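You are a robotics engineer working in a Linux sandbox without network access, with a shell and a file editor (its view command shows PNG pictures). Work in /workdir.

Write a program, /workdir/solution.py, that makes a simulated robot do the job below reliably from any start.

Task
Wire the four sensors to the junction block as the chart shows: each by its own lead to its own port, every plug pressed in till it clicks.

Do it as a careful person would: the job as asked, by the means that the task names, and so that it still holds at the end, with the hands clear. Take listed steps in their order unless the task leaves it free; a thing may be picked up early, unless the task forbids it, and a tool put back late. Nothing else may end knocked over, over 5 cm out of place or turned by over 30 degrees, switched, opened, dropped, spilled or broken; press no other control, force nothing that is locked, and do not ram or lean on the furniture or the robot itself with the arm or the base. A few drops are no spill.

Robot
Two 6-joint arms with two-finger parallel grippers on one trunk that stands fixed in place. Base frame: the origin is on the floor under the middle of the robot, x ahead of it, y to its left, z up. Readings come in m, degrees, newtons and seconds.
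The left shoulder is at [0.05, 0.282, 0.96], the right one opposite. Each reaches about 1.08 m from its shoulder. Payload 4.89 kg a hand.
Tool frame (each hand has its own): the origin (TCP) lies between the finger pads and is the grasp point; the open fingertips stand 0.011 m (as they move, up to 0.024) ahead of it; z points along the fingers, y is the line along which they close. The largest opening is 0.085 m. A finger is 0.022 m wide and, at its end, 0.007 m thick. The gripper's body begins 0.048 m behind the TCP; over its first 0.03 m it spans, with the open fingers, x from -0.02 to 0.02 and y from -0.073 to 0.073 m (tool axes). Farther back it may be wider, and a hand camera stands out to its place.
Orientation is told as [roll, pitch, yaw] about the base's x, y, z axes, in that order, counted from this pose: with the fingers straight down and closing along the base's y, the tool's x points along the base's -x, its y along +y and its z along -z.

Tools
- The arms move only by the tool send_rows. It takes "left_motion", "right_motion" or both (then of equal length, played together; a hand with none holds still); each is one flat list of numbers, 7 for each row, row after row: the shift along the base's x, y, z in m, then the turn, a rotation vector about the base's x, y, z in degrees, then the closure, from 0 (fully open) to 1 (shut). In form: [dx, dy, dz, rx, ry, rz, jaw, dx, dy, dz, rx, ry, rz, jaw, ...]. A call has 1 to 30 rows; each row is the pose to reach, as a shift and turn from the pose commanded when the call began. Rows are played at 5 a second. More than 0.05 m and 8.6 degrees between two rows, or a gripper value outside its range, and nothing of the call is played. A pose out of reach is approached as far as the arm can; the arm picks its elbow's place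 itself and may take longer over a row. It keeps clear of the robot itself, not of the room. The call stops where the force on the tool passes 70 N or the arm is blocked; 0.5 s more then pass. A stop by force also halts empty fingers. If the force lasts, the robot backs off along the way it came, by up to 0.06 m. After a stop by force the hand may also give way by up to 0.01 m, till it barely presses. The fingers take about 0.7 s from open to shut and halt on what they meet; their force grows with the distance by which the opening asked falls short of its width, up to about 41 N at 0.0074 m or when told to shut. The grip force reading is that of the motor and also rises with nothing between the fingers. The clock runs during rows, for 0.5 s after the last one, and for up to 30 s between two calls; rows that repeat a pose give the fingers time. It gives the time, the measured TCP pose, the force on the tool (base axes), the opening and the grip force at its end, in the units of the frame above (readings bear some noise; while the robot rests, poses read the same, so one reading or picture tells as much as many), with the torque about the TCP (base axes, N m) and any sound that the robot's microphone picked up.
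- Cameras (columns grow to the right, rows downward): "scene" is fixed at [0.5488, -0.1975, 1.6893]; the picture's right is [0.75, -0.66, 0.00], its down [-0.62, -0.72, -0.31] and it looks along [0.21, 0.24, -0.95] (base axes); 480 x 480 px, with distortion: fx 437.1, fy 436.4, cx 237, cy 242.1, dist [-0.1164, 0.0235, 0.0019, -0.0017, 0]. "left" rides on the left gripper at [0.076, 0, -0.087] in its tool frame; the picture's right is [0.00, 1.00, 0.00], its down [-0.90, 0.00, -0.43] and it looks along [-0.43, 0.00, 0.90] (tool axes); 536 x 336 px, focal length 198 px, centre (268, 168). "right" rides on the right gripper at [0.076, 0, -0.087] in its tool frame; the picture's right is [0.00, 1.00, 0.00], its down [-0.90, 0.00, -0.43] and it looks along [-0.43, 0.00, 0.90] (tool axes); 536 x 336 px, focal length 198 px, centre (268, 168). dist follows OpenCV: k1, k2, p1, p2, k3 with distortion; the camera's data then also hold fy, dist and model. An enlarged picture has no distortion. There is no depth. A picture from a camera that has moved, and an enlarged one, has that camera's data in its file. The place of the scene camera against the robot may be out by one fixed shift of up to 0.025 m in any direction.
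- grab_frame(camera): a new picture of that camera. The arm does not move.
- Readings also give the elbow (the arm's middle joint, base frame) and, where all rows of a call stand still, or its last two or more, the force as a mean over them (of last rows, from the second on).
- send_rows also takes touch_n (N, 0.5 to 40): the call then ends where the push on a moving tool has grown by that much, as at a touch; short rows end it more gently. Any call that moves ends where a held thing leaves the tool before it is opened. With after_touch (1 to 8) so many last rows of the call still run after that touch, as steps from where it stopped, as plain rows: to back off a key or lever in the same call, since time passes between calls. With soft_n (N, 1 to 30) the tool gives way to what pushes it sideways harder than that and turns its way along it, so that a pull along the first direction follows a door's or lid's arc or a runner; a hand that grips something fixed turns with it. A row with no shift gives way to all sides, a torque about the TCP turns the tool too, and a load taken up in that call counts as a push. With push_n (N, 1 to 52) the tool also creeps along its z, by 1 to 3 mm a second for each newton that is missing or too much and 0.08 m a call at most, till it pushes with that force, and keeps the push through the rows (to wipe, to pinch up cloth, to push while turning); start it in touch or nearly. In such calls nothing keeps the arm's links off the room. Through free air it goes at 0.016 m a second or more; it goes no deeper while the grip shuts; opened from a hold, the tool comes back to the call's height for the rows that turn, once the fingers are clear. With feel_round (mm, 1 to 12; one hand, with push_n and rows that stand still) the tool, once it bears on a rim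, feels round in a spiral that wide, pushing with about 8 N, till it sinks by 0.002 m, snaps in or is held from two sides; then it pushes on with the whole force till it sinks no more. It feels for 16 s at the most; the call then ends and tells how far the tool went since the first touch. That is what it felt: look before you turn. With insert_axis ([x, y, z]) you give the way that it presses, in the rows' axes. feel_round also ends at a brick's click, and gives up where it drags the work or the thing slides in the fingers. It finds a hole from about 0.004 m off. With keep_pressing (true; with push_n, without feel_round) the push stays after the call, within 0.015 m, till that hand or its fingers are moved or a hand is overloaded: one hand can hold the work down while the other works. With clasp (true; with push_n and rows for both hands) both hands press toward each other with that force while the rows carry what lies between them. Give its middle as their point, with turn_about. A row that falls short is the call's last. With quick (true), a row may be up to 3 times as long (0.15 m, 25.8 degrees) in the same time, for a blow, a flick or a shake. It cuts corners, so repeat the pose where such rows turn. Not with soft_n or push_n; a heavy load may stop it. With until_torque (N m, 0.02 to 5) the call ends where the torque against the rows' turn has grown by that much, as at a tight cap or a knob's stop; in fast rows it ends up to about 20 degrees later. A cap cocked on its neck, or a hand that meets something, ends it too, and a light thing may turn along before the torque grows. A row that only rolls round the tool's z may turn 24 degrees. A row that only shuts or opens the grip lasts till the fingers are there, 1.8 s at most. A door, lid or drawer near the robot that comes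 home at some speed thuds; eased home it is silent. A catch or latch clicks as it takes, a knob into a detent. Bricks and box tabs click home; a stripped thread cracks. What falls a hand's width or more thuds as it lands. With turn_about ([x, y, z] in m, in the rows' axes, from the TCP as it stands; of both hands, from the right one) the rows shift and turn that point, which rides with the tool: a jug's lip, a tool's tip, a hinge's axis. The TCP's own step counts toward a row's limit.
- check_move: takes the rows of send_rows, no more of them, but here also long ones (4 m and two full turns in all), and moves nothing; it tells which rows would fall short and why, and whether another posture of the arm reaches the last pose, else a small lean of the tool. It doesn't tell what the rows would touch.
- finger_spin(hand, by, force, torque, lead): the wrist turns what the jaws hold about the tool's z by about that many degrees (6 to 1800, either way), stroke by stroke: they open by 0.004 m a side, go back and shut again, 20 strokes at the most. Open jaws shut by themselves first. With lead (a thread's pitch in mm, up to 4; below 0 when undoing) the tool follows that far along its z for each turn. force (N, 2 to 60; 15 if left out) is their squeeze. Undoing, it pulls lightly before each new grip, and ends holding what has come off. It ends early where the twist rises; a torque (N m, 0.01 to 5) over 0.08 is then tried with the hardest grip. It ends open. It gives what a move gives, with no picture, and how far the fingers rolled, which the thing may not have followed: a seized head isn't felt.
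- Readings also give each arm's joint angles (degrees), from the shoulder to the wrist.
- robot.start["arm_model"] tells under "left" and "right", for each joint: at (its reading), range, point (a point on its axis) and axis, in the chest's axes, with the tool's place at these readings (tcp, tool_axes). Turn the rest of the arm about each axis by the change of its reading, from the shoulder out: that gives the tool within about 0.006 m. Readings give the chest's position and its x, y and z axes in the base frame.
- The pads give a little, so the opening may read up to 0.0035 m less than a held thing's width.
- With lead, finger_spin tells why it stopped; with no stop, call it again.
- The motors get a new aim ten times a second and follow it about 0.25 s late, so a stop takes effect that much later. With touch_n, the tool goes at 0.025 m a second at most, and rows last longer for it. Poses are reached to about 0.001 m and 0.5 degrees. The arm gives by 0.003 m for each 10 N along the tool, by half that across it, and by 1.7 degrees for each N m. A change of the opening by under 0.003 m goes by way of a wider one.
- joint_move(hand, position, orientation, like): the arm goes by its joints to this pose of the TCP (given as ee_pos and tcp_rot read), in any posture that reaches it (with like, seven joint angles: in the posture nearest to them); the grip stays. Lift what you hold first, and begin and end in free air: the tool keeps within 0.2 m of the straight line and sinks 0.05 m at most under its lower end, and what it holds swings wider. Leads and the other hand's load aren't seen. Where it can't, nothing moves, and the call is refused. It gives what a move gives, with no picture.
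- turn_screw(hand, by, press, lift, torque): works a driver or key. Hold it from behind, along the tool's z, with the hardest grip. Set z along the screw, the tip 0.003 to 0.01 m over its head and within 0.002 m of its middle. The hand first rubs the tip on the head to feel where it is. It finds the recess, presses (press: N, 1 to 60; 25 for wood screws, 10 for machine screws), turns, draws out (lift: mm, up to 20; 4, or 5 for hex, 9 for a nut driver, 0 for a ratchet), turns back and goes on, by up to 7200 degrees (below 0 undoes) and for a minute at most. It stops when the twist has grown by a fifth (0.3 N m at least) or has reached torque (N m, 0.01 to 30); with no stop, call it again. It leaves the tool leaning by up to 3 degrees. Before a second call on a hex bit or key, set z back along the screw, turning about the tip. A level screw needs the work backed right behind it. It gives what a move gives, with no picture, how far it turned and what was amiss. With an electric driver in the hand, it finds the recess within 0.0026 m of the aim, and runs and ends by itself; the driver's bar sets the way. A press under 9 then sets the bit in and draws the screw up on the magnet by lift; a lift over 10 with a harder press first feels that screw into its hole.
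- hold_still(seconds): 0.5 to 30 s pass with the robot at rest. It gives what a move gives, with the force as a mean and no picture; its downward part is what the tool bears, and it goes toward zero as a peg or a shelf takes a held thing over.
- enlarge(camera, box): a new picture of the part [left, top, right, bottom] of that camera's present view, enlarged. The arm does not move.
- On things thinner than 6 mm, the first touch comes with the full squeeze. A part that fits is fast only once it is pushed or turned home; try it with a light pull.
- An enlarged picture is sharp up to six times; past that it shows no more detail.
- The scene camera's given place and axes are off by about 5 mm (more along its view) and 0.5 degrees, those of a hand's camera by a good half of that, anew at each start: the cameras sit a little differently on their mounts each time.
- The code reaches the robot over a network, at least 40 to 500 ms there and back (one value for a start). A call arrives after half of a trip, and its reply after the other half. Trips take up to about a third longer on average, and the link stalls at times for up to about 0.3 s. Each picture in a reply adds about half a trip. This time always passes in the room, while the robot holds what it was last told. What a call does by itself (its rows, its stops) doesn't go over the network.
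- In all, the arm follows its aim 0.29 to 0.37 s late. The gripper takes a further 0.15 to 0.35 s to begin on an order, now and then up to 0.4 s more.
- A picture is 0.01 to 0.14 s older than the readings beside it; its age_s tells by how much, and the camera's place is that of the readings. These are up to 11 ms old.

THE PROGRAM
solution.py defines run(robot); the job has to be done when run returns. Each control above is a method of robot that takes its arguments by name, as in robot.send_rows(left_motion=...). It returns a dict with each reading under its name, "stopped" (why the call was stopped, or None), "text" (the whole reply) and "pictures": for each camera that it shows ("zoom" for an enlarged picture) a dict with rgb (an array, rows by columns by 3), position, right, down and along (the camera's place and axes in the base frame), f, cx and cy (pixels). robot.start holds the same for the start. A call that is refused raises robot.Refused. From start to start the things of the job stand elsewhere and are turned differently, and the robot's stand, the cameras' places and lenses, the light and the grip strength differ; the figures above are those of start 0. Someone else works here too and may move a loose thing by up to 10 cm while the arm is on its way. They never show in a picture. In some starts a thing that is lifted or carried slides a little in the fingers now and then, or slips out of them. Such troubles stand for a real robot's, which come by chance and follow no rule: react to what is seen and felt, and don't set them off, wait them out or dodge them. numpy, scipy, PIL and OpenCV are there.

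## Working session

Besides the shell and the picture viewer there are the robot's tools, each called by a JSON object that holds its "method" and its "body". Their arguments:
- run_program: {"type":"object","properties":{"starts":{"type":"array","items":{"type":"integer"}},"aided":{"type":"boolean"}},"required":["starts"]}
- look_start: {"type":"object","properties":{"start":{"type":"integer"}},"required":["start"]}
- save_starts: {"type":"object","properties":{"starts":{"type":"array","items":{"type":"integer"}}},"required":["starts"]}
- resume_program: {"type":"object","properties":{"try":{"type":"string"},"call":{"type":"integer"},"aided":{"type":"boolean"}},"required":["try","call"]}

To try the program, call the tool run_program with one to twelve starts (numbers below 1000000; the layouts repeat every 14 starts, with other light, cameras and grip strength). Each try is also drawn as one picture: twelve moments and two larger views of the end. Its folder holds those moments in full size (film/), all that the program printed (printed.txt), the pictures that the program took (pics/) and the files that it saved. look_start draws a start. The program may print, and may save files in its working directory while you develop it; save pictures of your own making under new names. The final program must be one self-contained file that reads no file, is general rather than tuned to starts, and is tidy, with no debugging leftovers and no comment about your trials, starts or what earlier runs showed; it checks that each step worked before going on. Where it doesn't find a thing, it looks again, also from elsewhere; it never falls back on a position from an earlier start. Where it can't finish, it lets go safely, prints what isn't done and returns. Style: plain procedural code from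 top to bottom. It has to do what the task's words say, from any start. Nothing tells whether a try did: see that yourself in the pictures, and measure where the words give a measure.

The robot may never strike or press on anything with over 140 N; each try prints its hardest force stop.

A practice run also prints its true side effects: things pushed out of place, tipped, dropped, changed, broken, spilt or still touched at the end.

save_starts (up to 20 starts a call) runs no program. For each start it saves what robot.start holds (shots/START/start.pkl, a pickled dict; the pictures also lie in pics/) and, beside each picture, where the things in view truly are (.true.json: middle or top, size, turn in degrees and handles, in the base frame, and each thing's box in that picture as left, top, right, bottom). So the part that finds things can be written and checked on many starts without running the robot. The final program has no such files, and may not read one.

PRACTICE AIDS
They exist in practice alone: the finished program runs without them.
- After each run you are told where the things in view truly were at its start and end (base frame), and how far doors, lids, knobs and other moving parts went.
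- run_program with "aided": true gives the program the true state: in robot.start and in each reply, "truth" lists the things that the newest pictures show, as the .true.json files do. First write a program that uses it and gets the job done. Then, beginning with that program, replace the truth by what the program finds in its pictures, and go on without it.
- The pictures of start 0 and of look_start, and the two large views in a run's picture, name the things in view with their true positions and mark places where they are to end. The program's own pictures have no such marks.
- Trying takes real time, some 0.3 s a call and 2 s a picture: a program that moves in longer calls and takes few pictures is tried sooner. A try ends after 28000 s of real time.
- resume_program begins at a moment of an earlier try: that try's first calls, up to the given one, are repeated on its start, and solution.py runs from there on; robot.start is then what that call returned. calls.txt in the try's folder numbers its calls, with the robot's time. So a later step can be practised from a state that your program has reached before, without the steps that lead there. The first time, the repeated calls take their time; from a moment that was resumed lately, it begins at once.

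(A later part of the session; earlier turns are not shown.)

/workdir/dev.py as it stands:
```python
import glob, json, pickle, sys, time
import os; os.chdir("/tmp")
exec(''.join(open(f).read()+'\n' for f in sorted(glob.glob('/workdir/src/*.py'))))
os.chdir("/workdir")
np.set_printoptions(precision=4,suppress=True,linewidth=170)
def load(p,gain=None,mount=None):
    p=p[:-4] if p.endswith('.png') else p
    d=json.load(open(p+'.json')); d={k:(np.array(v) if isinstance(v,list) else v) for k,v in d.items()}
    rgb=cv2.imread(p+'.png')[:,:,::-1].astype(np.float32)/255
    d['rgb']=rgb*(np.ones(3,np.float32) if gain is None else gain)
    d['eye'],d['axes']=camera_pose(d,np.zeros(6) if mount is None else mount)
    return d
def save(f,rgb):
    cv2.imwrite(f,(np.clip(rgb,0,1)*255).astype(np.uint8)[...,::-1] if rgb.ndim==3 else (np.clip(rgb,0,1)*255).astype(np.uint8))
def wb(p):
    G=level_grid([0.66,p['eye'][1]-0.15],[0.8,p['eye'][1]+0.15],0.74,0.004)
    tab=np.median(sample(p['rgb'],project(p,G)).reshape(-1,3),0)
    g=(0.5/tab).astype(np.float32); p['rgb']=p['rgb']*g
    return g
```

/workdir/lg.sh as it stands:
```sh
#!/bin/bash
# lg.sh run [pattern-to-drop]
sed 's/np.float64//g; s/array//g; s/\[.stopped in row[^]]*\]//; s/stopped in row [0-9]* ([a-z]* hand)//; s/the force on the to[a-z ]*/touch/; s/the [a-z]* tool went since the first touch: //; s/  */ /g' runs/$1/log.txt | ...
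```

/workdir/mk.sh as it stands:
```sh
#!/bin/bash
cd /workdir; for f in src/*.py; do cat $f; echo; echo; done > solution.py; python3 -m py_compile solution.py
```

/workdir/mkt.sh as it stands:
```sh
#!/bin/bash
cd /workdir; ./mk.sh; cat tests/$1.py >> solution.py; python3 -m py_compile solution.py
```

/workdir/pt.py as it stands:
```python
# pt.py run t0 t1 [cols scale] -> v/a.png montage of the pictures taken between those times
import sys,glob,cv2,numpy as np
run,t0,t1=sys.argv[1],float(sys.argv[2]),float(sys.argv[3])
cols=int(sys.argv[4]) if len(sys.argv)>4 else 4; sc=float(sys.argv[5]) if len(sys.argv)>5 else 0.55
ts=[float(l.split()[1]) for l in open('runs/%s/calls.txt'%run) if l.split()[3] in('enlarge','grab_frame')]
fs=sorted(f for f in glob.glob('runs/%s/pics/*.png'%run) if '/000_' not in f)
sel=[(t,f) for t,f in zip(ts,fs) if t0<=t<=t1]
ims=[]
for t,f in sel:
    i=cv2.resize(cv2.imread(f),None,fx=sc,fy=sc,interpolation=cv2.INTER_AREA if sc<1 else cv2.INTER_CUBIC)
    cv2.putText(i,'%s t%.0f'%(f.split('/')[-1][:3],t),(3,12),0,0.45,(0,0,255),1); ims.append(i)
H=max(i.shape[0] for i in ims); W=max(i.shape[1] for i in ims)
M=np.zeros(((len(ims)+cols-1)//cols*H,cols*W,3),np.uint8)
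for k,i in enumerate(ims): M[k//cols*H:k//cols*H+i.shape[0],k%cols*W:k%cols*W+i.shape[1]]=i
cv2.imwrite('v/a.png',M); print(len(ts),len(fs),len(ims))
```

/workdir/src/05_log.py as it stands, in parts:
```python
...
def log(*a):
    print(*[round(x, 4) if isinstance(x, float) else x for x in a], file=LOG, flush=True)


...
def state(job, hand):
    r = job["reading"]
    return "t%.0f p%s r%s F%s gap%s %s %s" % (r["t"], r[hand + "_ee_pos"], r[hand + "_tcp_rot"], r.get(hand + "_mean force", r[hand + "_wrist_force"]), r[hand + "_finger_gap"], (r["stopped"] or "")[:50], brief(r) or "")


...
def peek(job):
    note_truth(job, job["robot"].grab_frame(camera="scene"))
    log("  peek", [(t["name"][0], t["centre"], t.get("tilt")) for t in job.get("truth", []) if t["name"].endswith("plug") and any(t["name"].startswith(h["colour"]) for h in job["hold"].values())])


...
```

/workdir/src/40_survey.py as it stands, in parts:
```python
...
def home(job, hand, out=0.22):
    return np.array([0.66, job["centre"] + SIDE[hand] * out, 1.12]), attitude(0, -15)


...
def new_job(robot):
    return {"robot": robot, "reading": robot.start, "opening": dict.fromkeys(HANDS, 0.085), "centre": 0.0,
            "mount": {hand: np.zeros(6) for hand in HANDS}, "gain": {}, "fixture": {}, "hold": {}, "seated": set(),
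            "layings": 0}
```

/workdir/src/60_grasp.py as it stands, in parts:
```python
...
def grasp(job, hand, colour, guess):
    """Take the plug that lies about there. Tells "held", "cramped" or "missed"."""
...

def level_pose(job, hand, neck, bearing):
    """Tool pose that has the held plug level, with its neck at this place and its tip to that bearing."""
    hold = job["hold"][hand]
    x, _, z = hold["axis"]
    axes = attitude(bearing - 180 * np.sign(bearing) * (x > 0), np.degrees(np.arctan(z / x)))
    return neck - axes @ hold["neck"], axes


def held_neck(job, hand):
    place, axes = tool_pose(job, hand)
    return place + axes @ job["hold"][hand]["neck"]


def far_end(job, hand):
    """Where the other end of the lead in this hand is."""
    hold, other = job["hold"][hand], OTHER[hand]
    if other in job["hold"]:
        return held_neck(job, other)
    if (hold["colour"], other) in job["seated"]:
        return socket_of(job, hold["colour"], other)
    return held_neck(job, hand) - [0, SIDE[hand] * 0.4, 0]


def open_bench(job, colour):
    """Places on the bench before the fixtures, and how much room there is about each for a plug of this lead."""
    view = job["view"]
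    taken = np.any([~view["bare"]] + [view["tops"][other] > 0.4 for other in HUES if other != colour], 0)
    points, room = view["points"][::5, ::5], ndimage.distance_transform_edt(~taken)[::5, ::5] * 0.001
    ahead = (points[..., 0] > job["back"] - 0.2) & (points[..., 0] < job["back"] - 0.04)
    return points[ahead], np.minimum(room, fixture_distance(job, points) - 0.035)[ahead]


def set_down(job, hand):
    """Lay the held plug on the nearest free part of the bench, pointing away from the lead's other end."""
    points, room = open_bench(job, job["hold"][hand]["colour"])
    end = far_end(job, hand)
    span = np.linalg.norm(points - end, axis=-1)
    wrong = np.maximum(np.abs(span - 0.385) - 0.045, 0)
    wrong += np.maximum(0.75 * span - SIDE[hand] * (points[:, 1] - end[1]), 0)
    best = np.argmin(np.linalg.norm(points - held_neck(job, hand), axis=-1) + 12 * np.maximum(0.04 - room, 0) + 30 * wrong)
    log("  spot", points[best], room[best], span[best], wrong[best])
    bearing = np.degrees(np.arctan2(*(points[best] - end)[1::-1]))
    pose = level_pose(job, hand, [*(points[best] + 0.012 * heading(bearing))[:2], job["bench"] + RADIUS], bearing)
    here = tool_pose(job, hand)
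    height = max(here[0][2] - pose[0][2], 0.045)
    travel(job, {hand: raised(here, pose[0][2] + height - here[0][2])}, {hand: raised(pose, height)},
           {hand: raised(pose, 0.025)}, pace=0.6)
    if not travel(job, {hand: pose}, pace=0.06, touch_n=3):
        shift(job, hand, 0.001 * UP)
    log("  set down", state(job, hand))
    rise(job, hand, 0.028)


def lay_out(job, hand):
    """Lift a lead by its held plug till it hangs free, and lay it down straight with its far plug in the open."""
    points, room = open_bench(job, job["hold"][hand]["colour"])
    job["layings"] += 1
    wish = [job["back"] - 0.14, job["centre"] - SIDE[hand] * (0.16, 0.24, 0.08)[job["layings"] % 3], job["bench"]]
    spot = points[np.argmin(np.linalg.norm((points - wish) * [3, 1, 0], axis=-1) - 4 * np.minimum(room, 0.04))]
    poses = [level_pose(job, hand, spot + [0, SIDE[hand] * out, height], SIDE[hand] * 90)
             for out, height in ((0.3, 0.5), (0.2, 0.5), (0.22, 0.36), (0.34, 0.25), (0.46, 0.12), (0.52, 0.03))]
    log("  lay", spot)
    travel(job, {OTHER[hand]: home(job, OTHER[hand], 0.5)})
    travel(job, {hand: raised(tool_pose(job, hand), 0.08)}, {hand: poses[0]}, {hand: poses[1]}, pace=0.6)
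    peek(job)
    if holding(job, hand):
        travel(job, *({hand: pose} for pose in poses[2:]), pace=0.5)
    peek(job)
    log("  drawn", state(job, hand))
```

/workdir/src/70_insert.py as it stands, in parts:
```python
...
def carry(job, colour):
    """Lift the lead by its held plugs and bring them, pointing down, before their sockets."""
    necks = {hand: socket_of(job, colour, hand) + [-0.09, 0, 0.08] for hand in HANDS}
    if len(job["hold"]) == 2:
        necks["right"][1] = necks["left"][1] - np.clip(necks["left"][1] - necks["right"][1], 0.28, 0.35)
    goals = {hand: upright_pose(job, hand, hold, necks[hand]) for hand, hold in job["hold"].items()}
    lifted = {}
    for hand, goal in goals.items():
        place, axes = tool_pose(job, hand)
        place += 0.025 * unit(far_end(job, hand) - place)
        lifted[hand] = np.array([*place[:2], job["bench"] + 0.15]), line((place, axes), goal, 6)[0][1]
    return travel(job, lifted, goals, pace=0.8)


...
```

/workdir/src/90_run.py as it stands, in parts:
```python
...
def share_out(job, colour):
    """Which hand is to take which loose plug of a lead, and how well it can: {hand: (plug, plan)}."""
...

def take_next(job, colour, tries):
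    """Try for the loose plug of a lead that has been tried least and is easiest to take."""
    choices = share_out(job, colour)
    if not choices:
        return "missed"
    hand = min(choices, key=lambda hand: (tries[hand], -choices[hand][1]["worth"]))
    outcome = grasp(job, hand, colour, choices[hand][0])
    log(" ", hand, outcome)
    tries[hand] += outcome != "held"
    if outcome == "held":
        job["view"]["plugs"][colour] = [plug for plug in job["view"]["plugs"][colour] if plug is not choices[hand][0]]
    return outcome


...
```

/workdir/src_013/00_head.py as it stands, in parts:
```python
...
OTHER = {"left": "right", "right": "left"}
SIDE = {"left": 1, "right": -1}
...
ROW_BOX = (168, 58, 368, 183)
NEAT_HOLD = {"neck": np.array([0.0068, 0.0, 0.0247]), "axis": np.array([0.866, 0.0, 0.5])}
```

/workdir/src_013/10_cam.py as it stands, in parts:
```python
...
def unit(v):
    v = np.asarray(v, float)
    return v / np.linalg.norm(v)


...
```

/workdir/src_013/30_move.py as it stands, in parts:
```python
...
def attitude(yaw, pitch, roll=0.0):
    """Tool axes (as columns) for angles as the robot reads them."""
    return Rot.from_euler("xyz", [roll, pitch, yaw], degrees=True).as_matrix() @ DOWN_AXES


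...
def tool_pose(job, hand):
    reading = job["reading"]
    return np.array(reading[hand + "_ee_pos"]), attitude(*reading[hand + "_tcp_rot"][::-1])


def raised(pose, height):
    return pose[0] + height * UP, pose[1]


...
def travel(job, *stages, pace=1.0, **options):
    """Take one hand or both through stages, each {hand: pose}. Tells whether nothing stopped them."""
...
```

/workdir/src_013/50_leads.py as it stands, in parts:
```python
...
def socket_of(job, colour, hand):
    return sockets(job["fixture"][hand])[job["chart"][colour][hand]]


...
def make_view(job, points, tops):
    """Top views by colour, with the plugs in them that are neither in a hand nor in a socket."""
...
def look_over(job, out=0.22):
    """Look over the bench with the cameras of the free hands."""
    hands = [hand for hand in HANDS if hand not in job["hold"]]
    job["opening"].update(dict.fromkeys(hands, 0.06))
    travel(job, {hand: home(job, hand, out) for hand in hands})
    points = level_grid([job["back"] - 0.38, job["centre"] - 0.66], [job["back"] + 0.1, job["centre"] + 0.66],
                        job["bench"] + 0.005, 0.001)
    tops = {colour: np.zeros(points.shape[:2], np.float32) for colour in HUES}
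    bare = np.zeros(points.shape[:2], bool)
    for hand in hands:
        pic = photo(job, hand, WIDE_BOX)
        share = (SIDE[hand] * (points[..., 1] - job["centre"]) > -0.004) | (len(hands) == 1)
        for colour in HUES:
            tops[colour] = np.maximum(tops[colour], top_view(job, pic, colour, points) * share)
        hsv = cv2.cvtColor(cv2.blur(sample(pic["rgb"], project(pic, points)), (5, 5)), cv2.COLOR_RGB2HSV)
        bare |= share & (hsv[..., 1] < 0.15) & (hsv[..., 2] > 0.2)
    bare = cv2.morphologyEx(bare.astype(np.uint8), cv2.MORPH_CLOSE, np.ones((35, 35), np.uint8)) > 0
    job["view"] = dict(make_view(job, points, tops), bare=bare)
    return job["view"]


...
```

{"method": "resume_program", "body": {"try": "013_start5", "call": 122, "aided": true}}

```text
start 5: the program crashed; ended at 258 s after 9 calls; force stops 0; side effects: sl yellow lead a on the floor; sl yellow lead b on the floor; sl green lead a on the floor; sl green lead b on the floor; picture: runs/014_start5/film.png
truly, at the start (base frame, m): yellow lead middle [0.758, 0.04, 0.745]; yellow plug middle [0.794, 0.287, 0.747], turned 60.0 degrees; yellow plug middle [0.611, -0.138, 0.729], turned -153.0 degrees; blue lead middle [0.755, -0.133, 0.743]; blue plug middle [0.752, 0.127, 0.747], turned 45.0 degrees; blue plug middle [0.775, -0.393, 0.747], turned 42.0 degrees; orange lead middle [0.766, 0.051, 0.744]; orange plug middle [0.734, 0.308, 0.747], turned 54.0 degrees; orange plug middle [0.806, -0.205, 0.747], turned 56.0 degrees; green lead middle [0.713, -0.06, 0.743]; green plug middle [0.741, 0.199, 0.747], turned 42.0 degrees; green plug middle [0.686, -0.318, 0.747], turned 40.0 degrees
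truly, at the end (base frame, m): yellow lead middle [0.661, 0.071, 0.004]; yellow plug middle [0.445, 0.147, 0.008], turned 40.0 degrees; yellow plug middle [0.869, 0.177, 0.008], turned -34.0 degrees; blue lead middle [0.752, -0.133, 0.743]; blue plug middle [0.739, 0.126, 0.748], turned 71.0 degrees; blue plug middle [0.776, -0.393, 0.748], turned 43.0 degrees; orange lead middle [0.917, -0.089, 0.905]; orange plug middle [0.885, 0.059, 0.803], turned 20.0 degrees; orange plug middle [0.885, -0.263, 0.803], turned -177.0 degrees; green lead middle [0.501, -0.204, 0.005]; green plug middle [0.602, 0.034, 0.012], turned -35.0 degrees; green plug middle [0.37, -0.427, 0.008], turned 143.0 degrees
Traceback (most recent call last):
  File "solution.py", line 1085, in run
    lay_out(job, "left")
    ~~~~~~~^^^^^^^^^^^^^
  File "solution.py", line 815, in lay_out
    points, room = open_bench(job, job["hold"][hand]["colour"])
                                   ~~~~~~~~~~~^^^^^^
KeyError: 'left'
```

```bash
cd /workdir && ./lg.sh 014_start5 xxx; tail -12 runs/014_start5/calls.txt; python3 pt.py 014_start5 242 300 4 0.6; ls runs/014_start5/pics
```

```text
 lay [ 0.7246 -0.3158 0.7455]
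 travel: ['left hand out of reach, approached as far as the arm can: row 18 (row 18: joint ', 'hardest press of base, trunk or arm so far: 82 N', 'stops so far: 5']
 peek [('y', [0.445, 0.147, 0.008], 90), ('y', [0.869, 0.177, 0.008], 90)]
 gap left 0.0
 peek []
 drawn t253 p[0.7516, 0.0843, 1.1126] r[0.4, 29.7, -88.9] F[-0.2, -0.1, 0.2] gap0.0 ['left hand out of reach, approached as far as the arm can: row 18 (row 18: joint ', 'hardest press of base, trunk o
120 238.1 s send_rows
121 241.1 s send_rows
122 241.2 s enlarge
123 244.2 s send_rows
124 244.7 s enlarge
125 248.5 s send_rows
126 253.1 s send_rows
127 253.2 s grab_frame
128 253.4 s grab_frame
129 257.3 s send_rows
130 257.5 s enlarge
131 258.3 s enlarge
150_zoom.json
150_zoom.png
153_zoom.json
153_zoom.png
156_scene.json
156_scene.png
157_scene.json
157_scene.png
159_zoom.json
159_zoom.png
160_zoom.json
160_zoom.pngTraceback (most recent call last):
  File "/workdir/pt.py", line 12, in <module>
    H=max(i.shape[0] for i in ims); W=max(i.shape[1] for i in ims)
ValueError: max() iterable argument is empty
```

View /workdir/runs/014_start5/film.png

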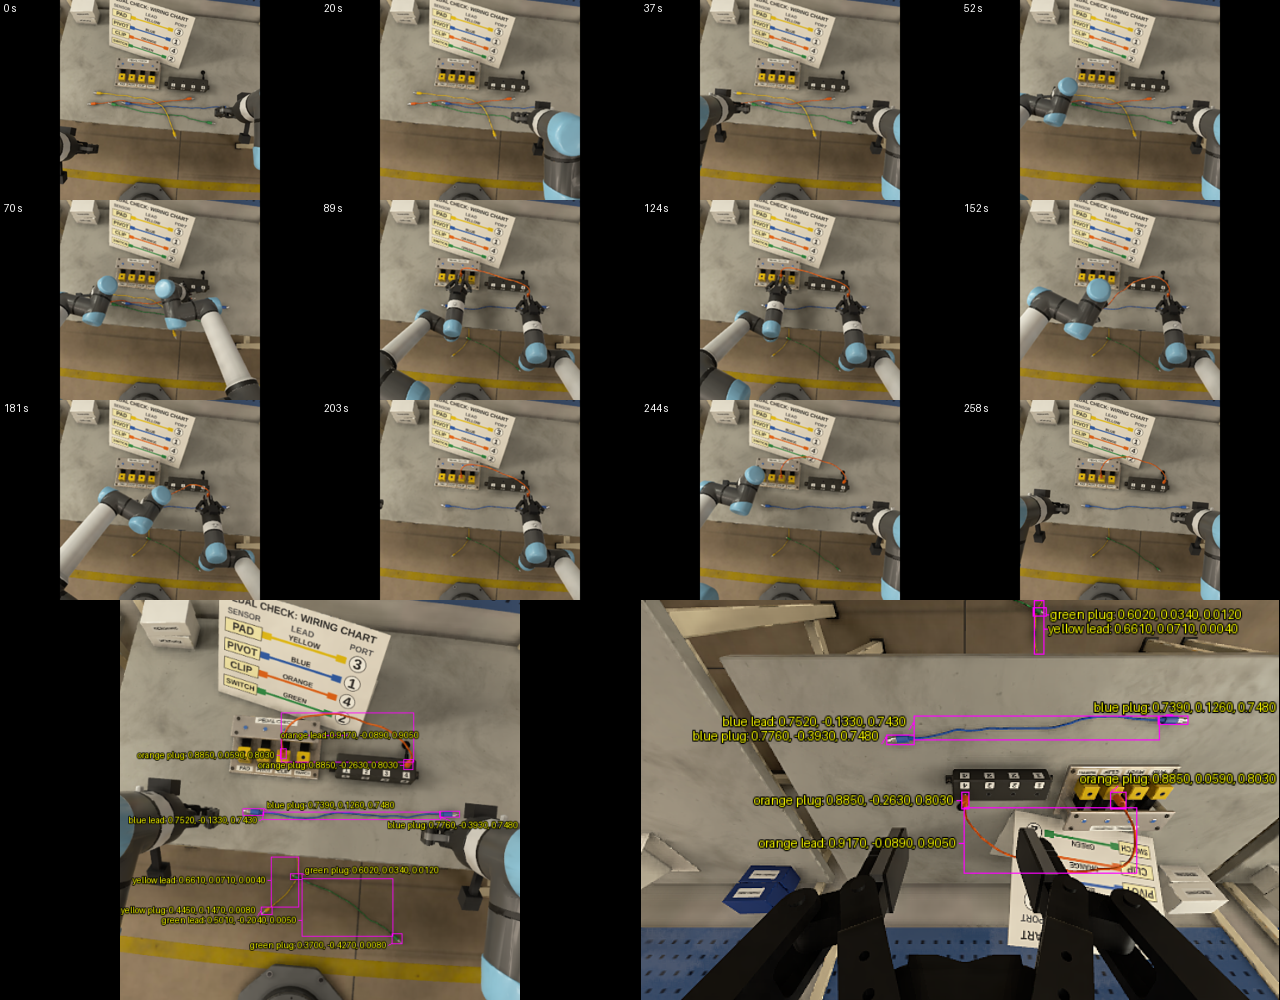

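```bash
cd /workdir && python3 pt.py 013_start5 37 39 2 1.0; cat t9.py; ls shots | head -30
```

```text
125 125 2
exec(open('dev.py').read())
log=lambda *a: print('  ',*[round(x,3) if isinstance(x,float) else x for x in a])
class Fake:
    def __init__(s,ps): s.ps=ps
for s in range(12):
    ps=dict(zip(HANDS,[load(f'runs/008_start{s}/pics/00{k}_zoom') for k in (2,3)]))
    for p in ps.values(): wb(p)
    job={'reading':None,'opening':{},'hold':{},'seated':set(),'fixture':{h:spot_fixture(FIXTURE[h],ps[h])[1] for h in HANDS},'chart':{}}
    for f in job['fixture'].values(): f['middle'][2]=0.788
    m=np.mean([f['middle'] for f in job['fixture'].values()],0); job['centre'],job['back'],job['bench']=m[1],m[0],0.74
    travel=lambda *a,**k:True; photo=lambda job,h,box:ps[h]
    t=time.time(); v=look_over(job); out=[]
    for c in HUES:
        out.append('%s %.2f %s %s'%(c[0],burden(v,c),[round(p['score'],2) for p in v['plugs'][c]],' '.join('%s%.0f'%('F' if p['firm'] else 'm',p['spare']*1000) for _,p in share_out(job,c).values())))
    print(s,' | '.join(out),round(time.time()-t,1))
save('v/m.png',v['bare'][::2,::2].astype(float))
0
1
10
11
12
13
2
3
4
5
6
7
8
9
```

View /workdir/v/a.png

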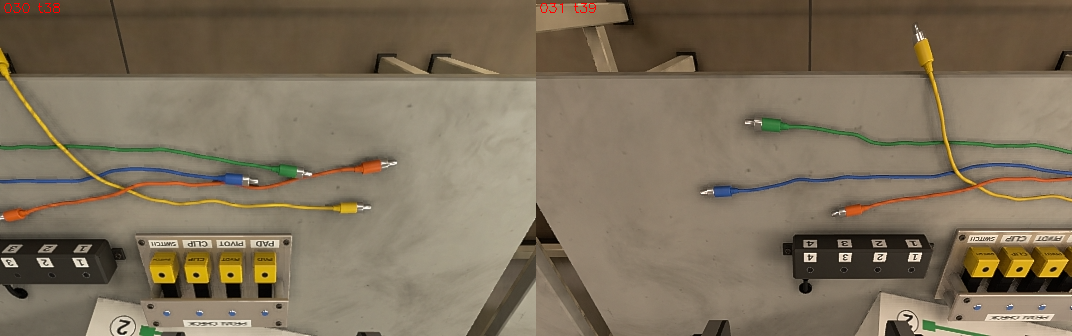

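```bash
cd /workdir && cat dev.py; python3 - <<'E'
import pickle,numpy as np
s=pickle.load(open('/workdir/shots/5/start.pkl','rb'))
m=s['arm_model']
print(m['left'])
E
grep -h "out of reach" -r runs/01*/log.txt | cut -c1-260 | sed 's/row [0-9]*//g' | sort | uniq -c | sort -rn | head
```

```text
import glob, json, pickle, sys, time
import os; os.chdir("/tmp")
exec(''.join(open(f).read()+'\n' for f in sorted(glob.glob('/workdir/src/*.py'))))
os.chdir("/workdir")
np.set_printoptions(precision=4,suppress=True,linewidth=170)
def load(p,gain=None,mount=None):
    p=p[:-4] if p.endswith('.png') else p
    d=json.load(open(p+'.json')); d={k:(np.array(v) if isinstance(v,list) else v) for k,v in d.items()}
    rgb=cv2.imread(p+'.png')[:,:,::-1].astype(np.float32)/255
    d['rgb']=rgb*(np.ones(3,np.float32) if gain is None else gain)
    d['eye'],d['axes']=camera_pose(d,np.zeros(6) if mount is None else mount)
    return d
def save(f,rgb):
    cv2.imwrite(f,(np.clip(rgb,0,1)*255).astype(np.uint8)[...,::-1] if rgb.ndim==3 else (np.clip(rgb,0,1)*255).astype(np.uint8))
def wb(p):
    G=level_grid([0.66,p['eye'][1]-0.15],[0.8,p['eye'][1]+0.15],0.74,0.004)
    tab=np.median(sample(p['rgb'],project(p,G)).reshape(-1,3),0)
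    g=(0.5/tab).astype(np.float32); p['rgb']=p['rgb']*g
    return g
{'at': [10.48, 0.85, 0.0, 93.52, 94.37, 90.0, 10.46], 'range': [[-170.0, 170.0], [-95.0, 112.0], [0.0, 0.0], [2.0, 164.0], [-66.0, 273.0], [-170.0, 170.0], [-175.0, 175.0]], 'point': [[0.06, 0.42, 0.0], [0.0349, 0.2843, 0.0], [0.0349, 0.2843, 0.0], [0.0649, 0.412, 0.425], [0.4493, 0.3409, 0.3951], [0.4262, 0.216, 0.3951], [0.5245, 0.1978, 0.2951]], 'axis': [[0.0, 0.0, -1.0], [0.1819, 0.9833, 0.0], [0.0, 0.0, 0.0], [0.1819, 0.9833, 0.0], [-0.1819, -0.9833, 0.0], [0.9833, -0.1819, 0.0], [0.0, 0.0001, 1.0]], 'slides': [False, False, False, False, False, False, False], 'tcp': [0.5245, 0.1978, 0.153], 'tool_axes': [[-1.0, 0.0005, 0.0], [0.0005, 1.0, -0.0001], [0.0, -0.0001, -1.0]]}
      5   travel:  ['right hand out of reach, approached as far as the arm can:  (: the arm']
      4   travel:  ['right hand out of reach, approached as far as the arm can:  (: joint']
      2   travel:  ['right hand out of reach, approached as far as the arm can:  (: the arm', 'hardest press of base, trunk or arm so far: 83 N', 'stops so far: 5']
      2   travel:  ['right hand out of reach, approached as far as the arm can:  (: the a', 'hardest press of base, trunk or arm so far: 83 N', 'stops so far: 4']
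      1   travel:  ['right hand out of reach, approached as far as the arm can:  (: the a']
      1   travel:  ['right hand out of reach, approached as far as the arm can:  (: the a', 'hardest press of base, trunk or arm so far: 83 N', 'stops so far: 5']
      1   travel:  ['right hand out of reach, approached as far as the arm can:  (: joint 3']
      1   travel:  ['left hand out of reach, approached as far as the arm can:  (: joint ', 'hardest press of base, trunk or arm so far: 82 N', 'stops so far: 5']
      1   drawn t253 p[0.7516, 0.0843, 1.1126] r[0.4, 29.7, -88.9] F[-0.2, -0.1, 0.2] gap0.0  ['left hand out of reach, approached as far as the arm can:  (: joint ', 'hardest press of base, trunk or arm so far: 82 N', 'stops so far: 5']
```

```bash
cd /workdir && sed -n 29,36p runs/013_start0/calls.txt; grep -m1 told runs/013_start0/log.txt; python3 - <<'E'
import pickle,numpy as np
j=pickle.load(open('/workdir/runs/013_start0/job.pkl','rb')); j.pop('truth')
open('/workdir/tests/hang0.py','w').write('''
def run(robot):
    from numpy import array, float32
    job = new_job(robot)
    job.update(%r)
    job["hold"]["left"] = {"colour": "blue", "firm": True, "neck": np.array([0.0064, 0, 0.026]), "axis": np.array([0.866, 0, 0.5])}
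    job["opening"]["left"] = 0.0
    travel(job, {"right": home(job, "right", 0.5)})
    travel(job, {"left": raised(tool_pose(job, "left"), 0.08)}, pace=0.5)
    for y, h, pitch in ((0.25, 0.3, 15), (0.22, 0.4, 0), (0.22, 0.48, 0), (0.3, 0.48, 30), (0.22, 0.42, -20), (0.1, 0.42, 0), (0.1, 0.3, 0), (0.15, 0.2, 10), (0.25, 0.1, 20), (0.32, 0.05, 30)):
        travel(job, {"left": (np.array([0.69, y, 0.74 + h]), attitude(-90, pitch))}, pace=0.5)
        robot.hold_still(seconds=2)
        log(state(job, "left"))
        peek(job)
''' % j)
E
./mkt.sh hang0
```

```text
29 54.5 s enlarge
30 56.3 s send_rows
31 60.1 s send_rows
32 61.3 s send_rows
33 63.4 s send_rows
34 65.0 s send_rows
35 67.4 s send_rows
36 67.7 s enlarge
  told [ 8.2185  0.     26.9407] t63 p[0.6272, 0.2317, 0.7669] r[0.2, 29.9, -91.1] F[-0.07, -0.33, -0.1] gap0.0147  
```

{"method": "resume_program", "body": {"try": "013_start0", "call": 33, "aided": true}}

```text
start 0: the program ran to its end; ended at 129 s after 32 calls; force stops 0; side effects: sl blue lead a is still touched; picture: runs/015_start0/film.png
truly, at the start (base frame, m): yellow lead middle [0.736, -0.018, 0.744]; yellow plug middle [0.722, 0.242, 0.747], turned 54.0 degrees; yellow plug middle [0.726, -0.277, 0.747], turned 50.0 degrees; blue lead middle [0.625, -0.013, 0.743]; blue plug middle [0.629, 0.247, 0.747], turned 55.0 degrees; blue plug middle [0.622, -0.273, 0.747], turned 35.0 degrees; orange lead middle [0.708, 0.07, 0.745]; orange plug middle [0.745, 0.326, 0.747], turned -1.0 degrees; orange plug middle [0.633, -0.179, 0.748], turned -180.0 degrees; green lead middle [0.681, 0.011, 0.744]; green plug middle [0.693, 0.269, 0.747], turned 172.0 degrees; green plug middle [0.705, -0.248, 0.747], turned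 8.0 degrees
truly, at the end (base frame, m): yellow lead middle [0.737, -0.017, 0.744]; yellow plug middle [0.723, 0.242, 0.748], turned 6.0 degrees; yellow plug middle [0.725, -0.277, 0.748], turned 174.0 degrees; blue lead middle [0.755, 0.142, 0.765]; blue plug middle [0.689, 0.335, 0.77], turned 42.0 degrees; blue plug middle [0.683, 0.13, 0.751], turned -145.0 degrees; orange lead middle [0.711, 0.072, 0.745]; orange plug middle [0.745, 0.328, 0.748], turned -173.0 degrees; orange plug middle [0.628, -0.173, 0.748], turned -26.0 degrees; green lead middle [0.684, 0.01, 0.744]; green plug middle [0.691, 0.27, 0.748], turned 62.0 degrees; green plug middle [0.702, -0.249, 0.748], turned 51.0 degrees
```

```bash
cd /workdir && ./lg.sh 015_start0 xxx
```

```text
t70 p[0.6926, 0.2503, 1.0384] r[-0.1, 15.1, -89.8] F[0.2, 0.6, -0.6] gap0.0149 
 peek [('b', [0.692, 0.26, 1.016], 76), ('b', [0.614, -0.124, 0.748], 90)]
t76 p[0.6886, 0.2196, 1.1406] r[0.4, -0.1, -90.2] F[0.0, 0.2, -0.7] gap0.0149 
 peek [('b', [0.689, 0.224, 1.116], 60), ('b', [0.657, 0.027, 0.75], 79)]
t81 p[0.6906, 0.2208, 1.2205] r[-0.2, -0.1, -90.2] F[0.0, 0.8, -0.2] gap0.0149 
 peek [('b', [0.69, 0.225, 1.196], 60), ('b', [0.665, 0.062, 0.766], 20)]
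t87 p[0.6892, 0.2993, 1.2193] r[0.4, 30.2, -89.7] F[-0.4, -0.2, -0.8] gap0.0149 
 peek [('b', [0.689, 0.315, 1.2], 91), ('b', [0.672, 0.136, 0.759], 53)]
t94 p[0.6912, 0.2202, 1.1613] r[-0.2, -19.9, -89.8] F[-0.3, 0.1, -0.8] gap0.0149 
 peek [('b', [0.691, 0.216, 1.137], 41), ('b', [0.679, 0.123, 0.755], 64)]
t102 p[0.6896, 0.0992, 1.1589] r[-0.3, -0.3, -90.2] F[-0.2, 0.4, -0.6] gap0.0149 
 peek [('b', [0.69, 0.103, 1.134], 60), ('b', [0.679, 0.123, 0.755], 64)]
t108 p[0.6877, 0.0996, 1.0398] r[0.0, 0.0, -90.2] F[-0.1, 0.3, -0.3] gap0.0149 
 peek [('b', [0.688, 0.104, 1.015], 61), ('b', [0.679, 0.123, 0.755], 64)]
t113 p[0.6903, 0.1505, 0.9408] r[0.3, 10.0, -89.8] F[-0.6, -0.2, -0.6] gap0.0149 
 peek [('b', [0.69, 0.159, 0.917], 70), ('b', [0.679, 0.123, 0.755], 65)]
t120 p[0.6918, 0.2496, 0.8388] r[-0.1, 20.2, -90.2] F[0.1, -0.8, -0.9] gap0.0149 
 peek [('b', [0.692, 0.262, 0.817], 81), ('b', [0.683, 0.13, 0.751], 95)]
t125 p[0.6888, 0.3192, 0.7893] r[0.2, 30.0, -89.8] F[-0.1, -0.1, -0.7] gap0.0149 
 peek [('b', [0.689, 0.335, 0.77], 90), ('b', [0.683, 0.13, 0.751], 95)]
```

```bash
cd /workdir && cat > ed.py <<'E'
def sub(f,a,b):
    f='/workdir/src/'+f; s=open(f).read(); assert s.count(a)==1,(f,a,s.count(a)); open(f,'w').write(s.replace(a,b))
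def cut(f,a,b,new=''):
    f='/workdir/src/'+f; s=open(f).read(); i=s.index(a); j=s.index(b,i) if b else len(s); open(f,'w').write(s[:i]+new+s[j:])
E
python3 - <<'E'
from ed import *
f='60_grasp.py'
cut(f,'def level_pose','def held_neck','''def aim_pose(job, hand, neck, bearing, dip=0.0):
    """Tool pose that has the held plug's neck at this place and its tip to that bearing, so far below level."""
    hold = job["hold"][hand]
    x, _, z = hold["axis"]
    axes = attitude(bearing - 180 * np.sign(bearing) * (x > 0), np.degrees(np.arctan(z / x)) - dip * np.sign(x))
    return neck - axes @ hold["neck"], axes


''')
sub(f,'pose = level_pose(job, hand, [*(points','pose = aim_pose(job, hand, [*(points')
cut(f,'    poses = [level_pose','    log("  lay"','''    poses = [aim_pose(job, hand, spot + [-near, SIDE[hand] * out, height], SIDE[hand] * bearing, dip)
             for near, out, height, bearing, dip in LAYING]
''')
sub('00_head.py','NEAT_HOLD =','''# Way of the held plug when a lead is laid out: nearer, outward and up from the far plug's spot, bearing, dip.
LAYING = ((0.05, 0.3, 0.4, 110, 35), (0.06, 0.08, 0.5, 125, 45), (0.06, 0.08, 0.4, 125, 45), (0.03, 0.25, 0.3, 105, 30),
          (0.0, 0.44, 0.13, 90, 10), (0.0, 0.52, 0.03, 90, 0))
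NEAT_HOLD =''')
import pickle,numpy as np
j=pickle.load(open('/workdir/runs/013_start0/job.pkl','rb')); j.pop('truth')
open('/workdir/tests/hang0.py','w').write('''
def run(robot):
    from numpy import array, float32
    job = new_job(robot)
    job.update(%r)
    job["hold"]["left"] = {"colour": "blue", "firm": True, "neck": np.array([0.0064, 0, 0.026]), "axis": np.array([0.866, 0, 0.5])}
    job["opening"]["left"] = 0.0
    for k in range(3):
        look_over(job)
        lay_out(job, "left")
''' % j)
E
./mkt.sh hang0
```

```text
(no output)
```

{"method": "resume_program", "body": {"try": "013_start0", "call": 33, "aided": true}}

```text
start 0: the program ran to its end; ended at 139 s after 27 calls; force stops 0; side effects: sl blue lead a is still touched; picture: runs/016_start0/film.png
truly, at the start (base frame, m): yellow lead middle [0.736, -0.018, 0.744]; yellow plug middle [0.722, 0.242, 0.747], turned 54.0 degrees; yellow plug middle [0.726, -0.277, 0.747], turned 50.0 degrees; blue lead middle [0.625, -0.013, 0.743]; blue plug middle [0.629, 0.247, 0.747], turned 55.0 degrees; blue plug middle [0.622, -0.273, 0.747], turned 35.0 degrees; orange lead middle [0.708, 0.07, 0.745]; orange plug middle [0.745, 0.326, 0.747], turned -1.0 degrees; orange plug middle [0.633, -0.179, 0.748], turned -180.0 degrees; green lead middle [0.681, 0.011, 0.744]; green plug middle [0.693, 0.269, 0.747], turned 172.0 degrees; green plug middle [0.705, -0.248, 0.747], turned 8.0 degrees
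truly, at the end (base frame, m): yellow lead middle [0.729, -0.016, 0.744]; yellow plug middle [0.72, 0.244, 0.748], turned 3.0 degrees; yellow plug middle [0.721, -0.276, 0.748], turned 176.0 degrees; blue lead middle [0.735, 0.12, 0.75]; blue plug middle [0.712, 0.376, 0.774], turned 49.0 degrees; blue plug middle [0.724, -0.136, 0.748], turned -26.0 degrees; orange lead middle [0.719, 0.07, 0.745]; orange plug middle [0.812, 0.312, 0.748], turned 158.0 degrees; orange plug middle [0.646, -0.18, 0.748], turned -12.0 degrees; green lead middle [0.682, 0.011, 0.744]; green plug middle [0.692, 0.27, 0.748], turned 173.0 degrees; green plug middle [0.7, -0.248, 0.748], turned 12.0 degrees
```

```bash
cd /workdir && ./lg.sh 016_start0 xxx
```

```text
 lay [ 0.6803 -0.291 0.7459]
 travel: ['left hand out of reach, approached as far as the arm can: row 5 (row 5: joint 3 ']
 peek [('b', [0.623, -0.159, 1.221], 48), ('b', [0.65, -0.252, 0.782], 3)]
 peek [('b', [0.68, 0.226, 0.776], 90), ('b', [0.65, -0.279, 0.748], 90)]
 drawn t87 p[0.6798, 0.2097, 0.7955] r[0.0, 29.8, -90.2] F[0.5, -0.1, -1.0] gap0.0149 
 lay [ 0.7103 -0.056 0.7459]
 peek [('b', [0.652, 0.023, 1.249], 46), ('b', [0.691, -0.021, 0.807], 5)]
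 peek [('b', [0.708, 0.46, 0.775], 90), ('b', [0.726, -0.052, 0.748], 90)]
 drawn t112 p[0.7079, 0.444, 0.794] r[-0.1, 30.1, -89.9] F[0.9, 0.1, -0.1] gap0.0149 
 lay [ 0.7103 -0.141 0.7459]
 peek [('b', [0.652, -0.06, 1.249], 46), ('b', [0.718, -0.122, 0.809], 2)]
 peek [('b', [0.712, 0.376, 0.774], 90), ('b', [0.724, -0.136, 0.748], 89)]
 drawn t138 p[0.7121, 0.3604, 0.7935] r[0.1, 30.1, -89.9] F[-0.1, -0.3, -0.2] gap0.0149 
```

```bash
cd /workdir && python3 - <<'E'
from ed import *
f='60_grasp.py'
cut(f,'def far_end','def open_bench','''def far_end(job, hand):
    """Where the other end of the lead in this hand is, and how far from there this end lies easily."""
    colour, other, here = job["hold"][hand]["colour"], OTHER[hand], held_neck(job, hand)
    if (colour, other) in job["seated"]:
        return socket_of(job, colour, other), 0.39
    if other in job["hold"]:
        end = held_neck(job, other)
        return end, 0.39 if end[2] > job["bench"] + 0.08 else 0.48
    return max([plug["neck"] for plug in job["view"]["plugs"][colour]] + [here - [0, SIDE[hand] * 0.35, 0]],
               key=lambda end: np.linalg.norm(end - here)), 0.48


''')
sub(f,'''    end = far_end(job, hand)
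    span = np.linalg.norm(points - end, axis=-1)
    wrong = np.maximum(np.abs(span - 0.385) - 0.045, 0)
''','''    end, easy = far_end(job, hand)
    span = np.linalg.norm(points - end, axis=-1)
    wrong = np.maximum(np.abs(span - easy) - 0.035, 0)
''')
sub(f,'''    wish = [job["back"] - 0.14, job["centre"] - SIDE[hand] * (0.16, 0.24, 0.08)[job["layings"] % 3], job["bench"]]
    spot = points[np.argmin(np.linalg.norm((points - wish) * [3, 1, 0], axis=-1) - 4 * np.minimum(room, 0.04))]
''','''    wish = [job["back"] - 0.14, -SIDE[hand] * (0.08, 0.14)[job["layings"] % 2], job["bench"]]
    cost = np.linalg.norm((points - wish) * [3, 1, 0], axis=-1) - 4 * np.minimum(room, 0.04)
    spot = points[np.argmin(cost + (np.abs(points[:, 1] + SIDE[hand] * 0.12) > 0.08))]
''')
sub(f,'''    peek(job)
    if holding''','''    if holding''')
sub(f,'''    peek(job)
''','')
sub(f,'''    travel(job, {hand: raised(tool_pose(job, hand), 0.08)}, {hand: poses[0]}, {hand: poses[1]}, pace=0.6)
''','''    travel(job, {hand: raised(tool_pose(job, hand), 0.08)}, pace=0.2)
    travel(job, {hand: poses[0]}, {hand: poses[1]}, pace=0.5)
''')
f='70_insert.py'
sub(f,'''        place += 0.025 * unit(far_end(job, hand) - place)
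''','''        place += 0.025 * unit(far_end(job, hand)[0] - place) + [0.3 * max(goal[0][0] - place[0], 0), 0, 0]
''')
sub(f,'''    return travel(job, lifted, goals, pace=0.8)
''','''    return travel(job, lifted, pace=0.17) and travel(job, goals, pace=0.7)
''')
f='50_leads.py'
sub(f,'''    job["view"] = dict(make_view(job, points, tops), bare=bare)
''','''    edge = points[int(np.median(np.argmax(bare[:, 460:860], 0))), 0, 0]
    job["view"] = dict(make_view(job, points, tops), bare=bare, edge=edge)
''')
f='90_run.py'
sub(f,'''def take_next(''','''def secure(job, colours):
    """Look over the bench, and lay any plug that hangs over its edge back on it."""
    look_over(job)
    log("edge", job["view"]["edge"] - job["back"])
    for colour in colours * 2:
        for hand, (plug, _) in share_out(job, colour).items():
            if plug["neck"][0] < job["view"]["edge"] + 0.005:
                log("===== secure", colour)
                if grasp(job, hand, colour, plug) == "held":
                    set_down(job, hand)
                look_over(job)
                break


def take_next(''')
sub(f,'''            look_over(job)
            colour = next_lead''','''            secure(job, colours)
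            colour = next_lead''')
E
./mk.sh; sed -i 's/out+=.\\n  .+w\[1\]+.:./out+="\\n  "+" ".join(w[1:])+":"/' sm.py
```

```text
(no output)
```

{"method": "run_program", "body": {"starts": [14,16,18,19,20,22], "aided": true}}

```text
start 14: the program ran to its end; ended at 433 s after 189 calls; force stops 0; side effects: none; picture: runs/017_start14/film.png
truly, at the start (base frame, m): yellow lead middle [0.736, -0.018, 0.744]; yellow plug middle [0.722, 0.242, 0.747], turned 54.0 degrees; yellow plug middle [0.726, -0.277, 0.747], turned 50.0 degrees; blue lead middle [0.625, -0.013, 0.743]; blue plug middle [0.629, 0.247, 0.747], turned 55.0 degrees; blue plug middle [0.622, -0.273, 0.747], turned 35.0 degrees; orange lead middle [0.708, 0.07, 0.745]; orange plug middle [0.745, 0.326, 0.747], turned -1.0 degrees; orange plug middle [0.633, -0.179, 0.748], turned -180.0 degrees; green lead middle [0.681, 0.011, 0.744]; green plug middle [0.693, 0.269, 0.747], turned 172.0 degrees; green plug middle [0.705, -0.248, 0.747], turned 8.0 degrees
truly, at the end (base frame, m): yellow lead middle [0.847, 0.023, 0.896]; yellow plug middle [0.836, 0.212, 0.803], turned 9.0 degrees; yellow plug middle [0.835, -0.161, 0.803], turned 170.0 degrees; blue lead middle [0.871, 0.055, 0.928]; blue plug middle [0.835, 0.161, 0.803], turned 2.0 degrees; blue plug middle [0.835, -0.057, 0.803], turned 177.0 degrees; orange lead middle [0.85, -0.052, 0.916]; orange plug middle [0.835, 0.109, 0.803], turned -142.0 degrees; orange plug middle [0.836, -0.213, 0.803], turned -37.0 degrees; green lead middle [0.875, -0.032, 0.929]; green plug middle [0.835, 0.057, 0.803], turned -18.0 degrees; green plug middle [0.835, -0.109, 0.803], turned -163.0 degrees

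start 16: the program ran to its end; ended at 368 s after 201 calls; force stops 0; side effects: none; picture: runs/017_start16/film.png
truly, at the start (base frame, m): yellow lead middle [0.777, -0.045, 0.743]; yellow plug middle [0.775, 0.215, 0.747], turned 55.0 degrees; yellow plug middle [0.778, -0.305, 0.747], turned 51.0 degrees; blue lead middle [0.671, -0.096, 0.743]; blue plug middle [0.66, 0.163, 0.747], turned 57.0 degrees; blue plug middle [0.681, -0.356, 0.747], turned 38.0 degrees; orange lead middle [0.811, 0.046, 0.743]; orange plug middle [0.812, 0.306, 0.747], turned 43.0 degrees; orange plug middle [0.81, -0.214, 0.747], turned 50.0 degrees; green lead middle [0.741, 0.015, 0.743]; green plug middle [0.74, 0.275, 0.747], turned 49.0 degrees; green plug middle [0.743, -0.245, 0.747], turned 47.0 degrees
truly, at the end (base frame, m): yellow lead middle [0.903, -0.027, 0.896]; yellow plug middle [0.885, 0.162, 0.803], turned -2.0 degrees; yellow plug middle [0.886, -0.211, 0.803], turned 179.0 degrees; blue lead middle [0.904, 0.005, 0.934]; blue plug middle [0.885, 0.111, 0.803], turned 2.0 degrees; blue plug middle [0.885, -0.107, 0.803], turned -179.0 degrees; orange lead middle [0.897, -0.099, 0.914]; orange plug middle [0.885, 0.059, 0.803], turned -2.0 degrees; orange plug middle [0.885, -0.263, 0.803], turned 179.0 degrees; green lead middle [0.907, -0.085, 0.935]; green plug middle [0.885, 0.007, 0.803], turned -2.0 degrees; green plug middle [0.885, -0.159, 0.803], turned 180.0 degrees

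start 18: the program ran to its end; ended at 514 s after 247 calls; force stops 0; side effects: none; picture: runs/017_start18/film.png
truly, at the start (base frame, m): yellow lead middle [0.729, -0.087, 0.744]; yellow plug middle [0.73, 0.173, 0.747], turned 52.0 degrees; yellow plug middle [0.715, -0.346, 0.747], turned 62.0 degrees; blue lead middle [0.683, 0.071, 0.743]; blue plug middle [0.743, 0.324, 0.747], turned 46.0 degrees; blue plug middle [0.624, -0.182, 0.747], turned 25.0 degrees; orange lead middle [0.762, -0.045, 0.744]; orange plug middle [0.759, 0.214, 0.747], turned 2.0 degrees; orange plug middle [0.741, -0.302, 0.747], turned 167.0 degrees; green lead middle [0.731, -0.149, 0.743]; green plug middle [0.68, 0.1, 0.748], turned -87.0 degrees; green plug middle [0.784, -0.399, 0.747], turned 95.0 degrees
truly, at the end (base frame, m): yellow lead middle [0.864, -0.026, 0.89]; yellow plug middle [0.835, 0.162, 0.803], turned -1.0 degrees; yellow plug middle [0.835, -0.211, 0.803], turned 179.0 degrees; blue lead middle [0.845, 0.003, 0.843]; blue plug middle [0.835, 0.111, 0.803], turned -2.0 degrees; blue plug middle [0.835, -0.108, 0.803], turned 180.0 degrees; orange lead middle [0.873, -0.092, 0.902]; orange plug middle [0.835, 0.059, 0.803], turned 3.0 degrees; orange plug middle [0.835, -0.263, 0.803], turned 179.0 degrees; green lead middle [0.876, -0.081, 0.929]; green plug middle [0.835, 0.006, 0.803], turned 14.0 degrees; green plug middle [0.835, -0.16, 0.803], turned 175.0 degrees

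start 19: the program ran to its end; ended at 410 s after 200 calls; force stops 0; side effects: none; picture: runs/017_start19/film.png
truly, at the start (base frame, m): yellow lead middle [0.758, 0.04, 0.745]; yellow plug middle [0.794, 0.287, 0.747], turned 60.0 degrees; yellow plug middle [0.611, -0.138, 0.729], turned -153.0 degrees; blue lead middle [0.755, -0.133, 0.743]; blue plug middle [0.752, 0.127, 0.747], turned 45.0 degrees; blue plug middle [0.775, -0.393, 0.747], turned 42.0 degrees; orange lead middle [0.766, 0.051, 0.744]; orange plug middle [0.734, 0.308, 0.747], turned 54.0 degrees; orange plug middle [0.806, -0.205, 0.747], turned 56.0 degrees; green lead middle [0.713, -0.06, 0.743]; green plug middle [0.741, 0.199, 0.747], turned 42.0 degrees; green plug middle [0.686, -0.318, 0.747], turned 40.0 degrees
truly, at the end (base frame, m): yellow lead middle [0.915, -0.029, 0.892]; yellow plug middle [0.885, 0.163, 0.803], turned 1.0 degrees; yellow plug middle [0.885, -0.211, 0.803], turned 170.0 degrees; blue lead middle [0.918, -0.041, 0.891]; blue plug middle [0.886, 0.111, 0.803], turned 1.0 degrees; blue plug middle [0.886, -0.107, 0.803], turned -179.0 degrees; orange lead middle [0.934, -0.099, 0.893]; orange plug middle [0.885, 0.059, 0.803], turned -10.0 degrees; orange plug middle [0.885, -0.263, 0.803], turned -169.0 degrees; green lead middle [0.951, -0.087, 0.904]; green plug middle [0.885, 0.007, 0.803], turned -2.0 degrees; green plug middle [0.885, -0.159, 0.803], turned -179.0 degrees

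start 20: the program ran to its end; ended at 406 s after 202 calls; force stops 0; side effects: none; picture: runs/017_start20/film.png
truly, at the start (base frame, m): yellow lead middle [0.715, 0.039, 0.743]; yellow plug middle [0.715, 0.299, 0.748], turned -177.0 degrees; yellow plug middle [0.718, -0.22, 0.747], turned 27.0 degrees; blue lead middle [0.612, 0.07, 0.743]; blue plug middle [0.61, 0.33, 0.747], turned 55.0 degrees; blue plug middle [0.614, -0.189, 0.747], turned 37.0 degrees; orange lead middle [0.722, 0.132, 0.743]; orange plug middle [0.689, 0.39, 0.747], turned 48.0 degrees; orange plug middle [0.751, -0.127, 0.747], turned 62.0 degrees; green lead middle [0.679, 0.056, 0.743]; green plug middle [0.682, 0.316, 0.747], turned 49.0 degrees; green plug middle [0.677, -0.204, 0.747], turned 47.0 degrees
truly, at the end (base frame, m): yellow lead middle [0.843, 0.073, 0.897]; yellow plug middle [0.835, 0.263, 0.803], turned -1.0 degrees; yellow plug middle [0.835, -0.111, 0.803], turned -178.0 degrees; blue lead middle [0.854, 0.105, 0.934]; blue plug middle [0.835, 0.211, 0.803], turned 0.0 degrees; blue plug middle [0.835, -0.007, 0.803], turned 180.0 degrees; orange lead middle [0.846, 0.0, 0.913]; orange plug middle [0.835, 0.159, 0.803], turned 1.0 degrees; orange plug middle [0.836, -0.163, 0.803], turned -178.0 degrees; green lead middle [0.841, 0.015, 0.937]; green plug middle [0.835, 0.107, 0.803], turned 2.0 degrees; green plug middle [0.835, -0.06, 0.803], turned -179.0 degrees

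start 22: the program ran to its end; ended at 1455 s after 560 calls; force stops 0; side effects: none; picture: runs/017_start22/film.png
truly, at the start (base frame, m): yellow lead middle [0.756, 0.001, 0.743]; yellow plug middle [0.732, 0.26, 0.747], turned 58.0 degrees; yellow plug middle [0.787, -0.258, 0.747], turned 83.0 degrees; blue lead middle [0.679, -0.106, 0.743]; blue plug middle [0.675, 0.154, 0.747], turned 56.0 degrees; blue plug middle [0.684, -0.366, 0.747], turned 37.0 degrees; orange lead middle [0.806, -0.137, 0.743]; orange plug middle [0.785, 0.118, 0.748], turned -126.0 degrees; orange plug middle [0.797, -0.397, 0.747], turned 46.0 degrees; green lead middle [0.802, -0.029, 0.745]; green plug middle [0.831, 0.228, 0.747], turned 38.0 degrees; green plug middle [0.743, -0.276, 0.748], turned -114.0 degrees
truly, at the end (base frame, m): yellow lead middle [0.889, -0.078, 0.897]; yellow plug middle [0.885, 0.113, 0.803], turned -3.0 degrees; yellow plug middle [0.885, -0.261, 0.803], turned -178.0 degrees; blue lead middle [0.896, -0.045, 0.935]; blue plug middle [0.885, 0.061, 0.803], turned -2.0 degrees; blue plug middle [0.885, -0.157, 0.803], turned -180.0 degrees; orange lead middle [0.737, -0.321, 0.746]; orange plug middle [0.852, -0.113, 0.754], turned -49.0 degrees; orange plug middle [0.741, -0.543, 0.752], turned -57.0 degrees; green lead middle [0.873, -0.145, 0.807]; green plug middle [0.885, -0.043, 0.803], turned -1.0 degrees; green plug middle [0.885, -0.209, 0.803], turned -178.0 degrees
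Not done: the orange lead is not plugged into the sensors.
Not done: the orange lead is not plugged into the block.
```

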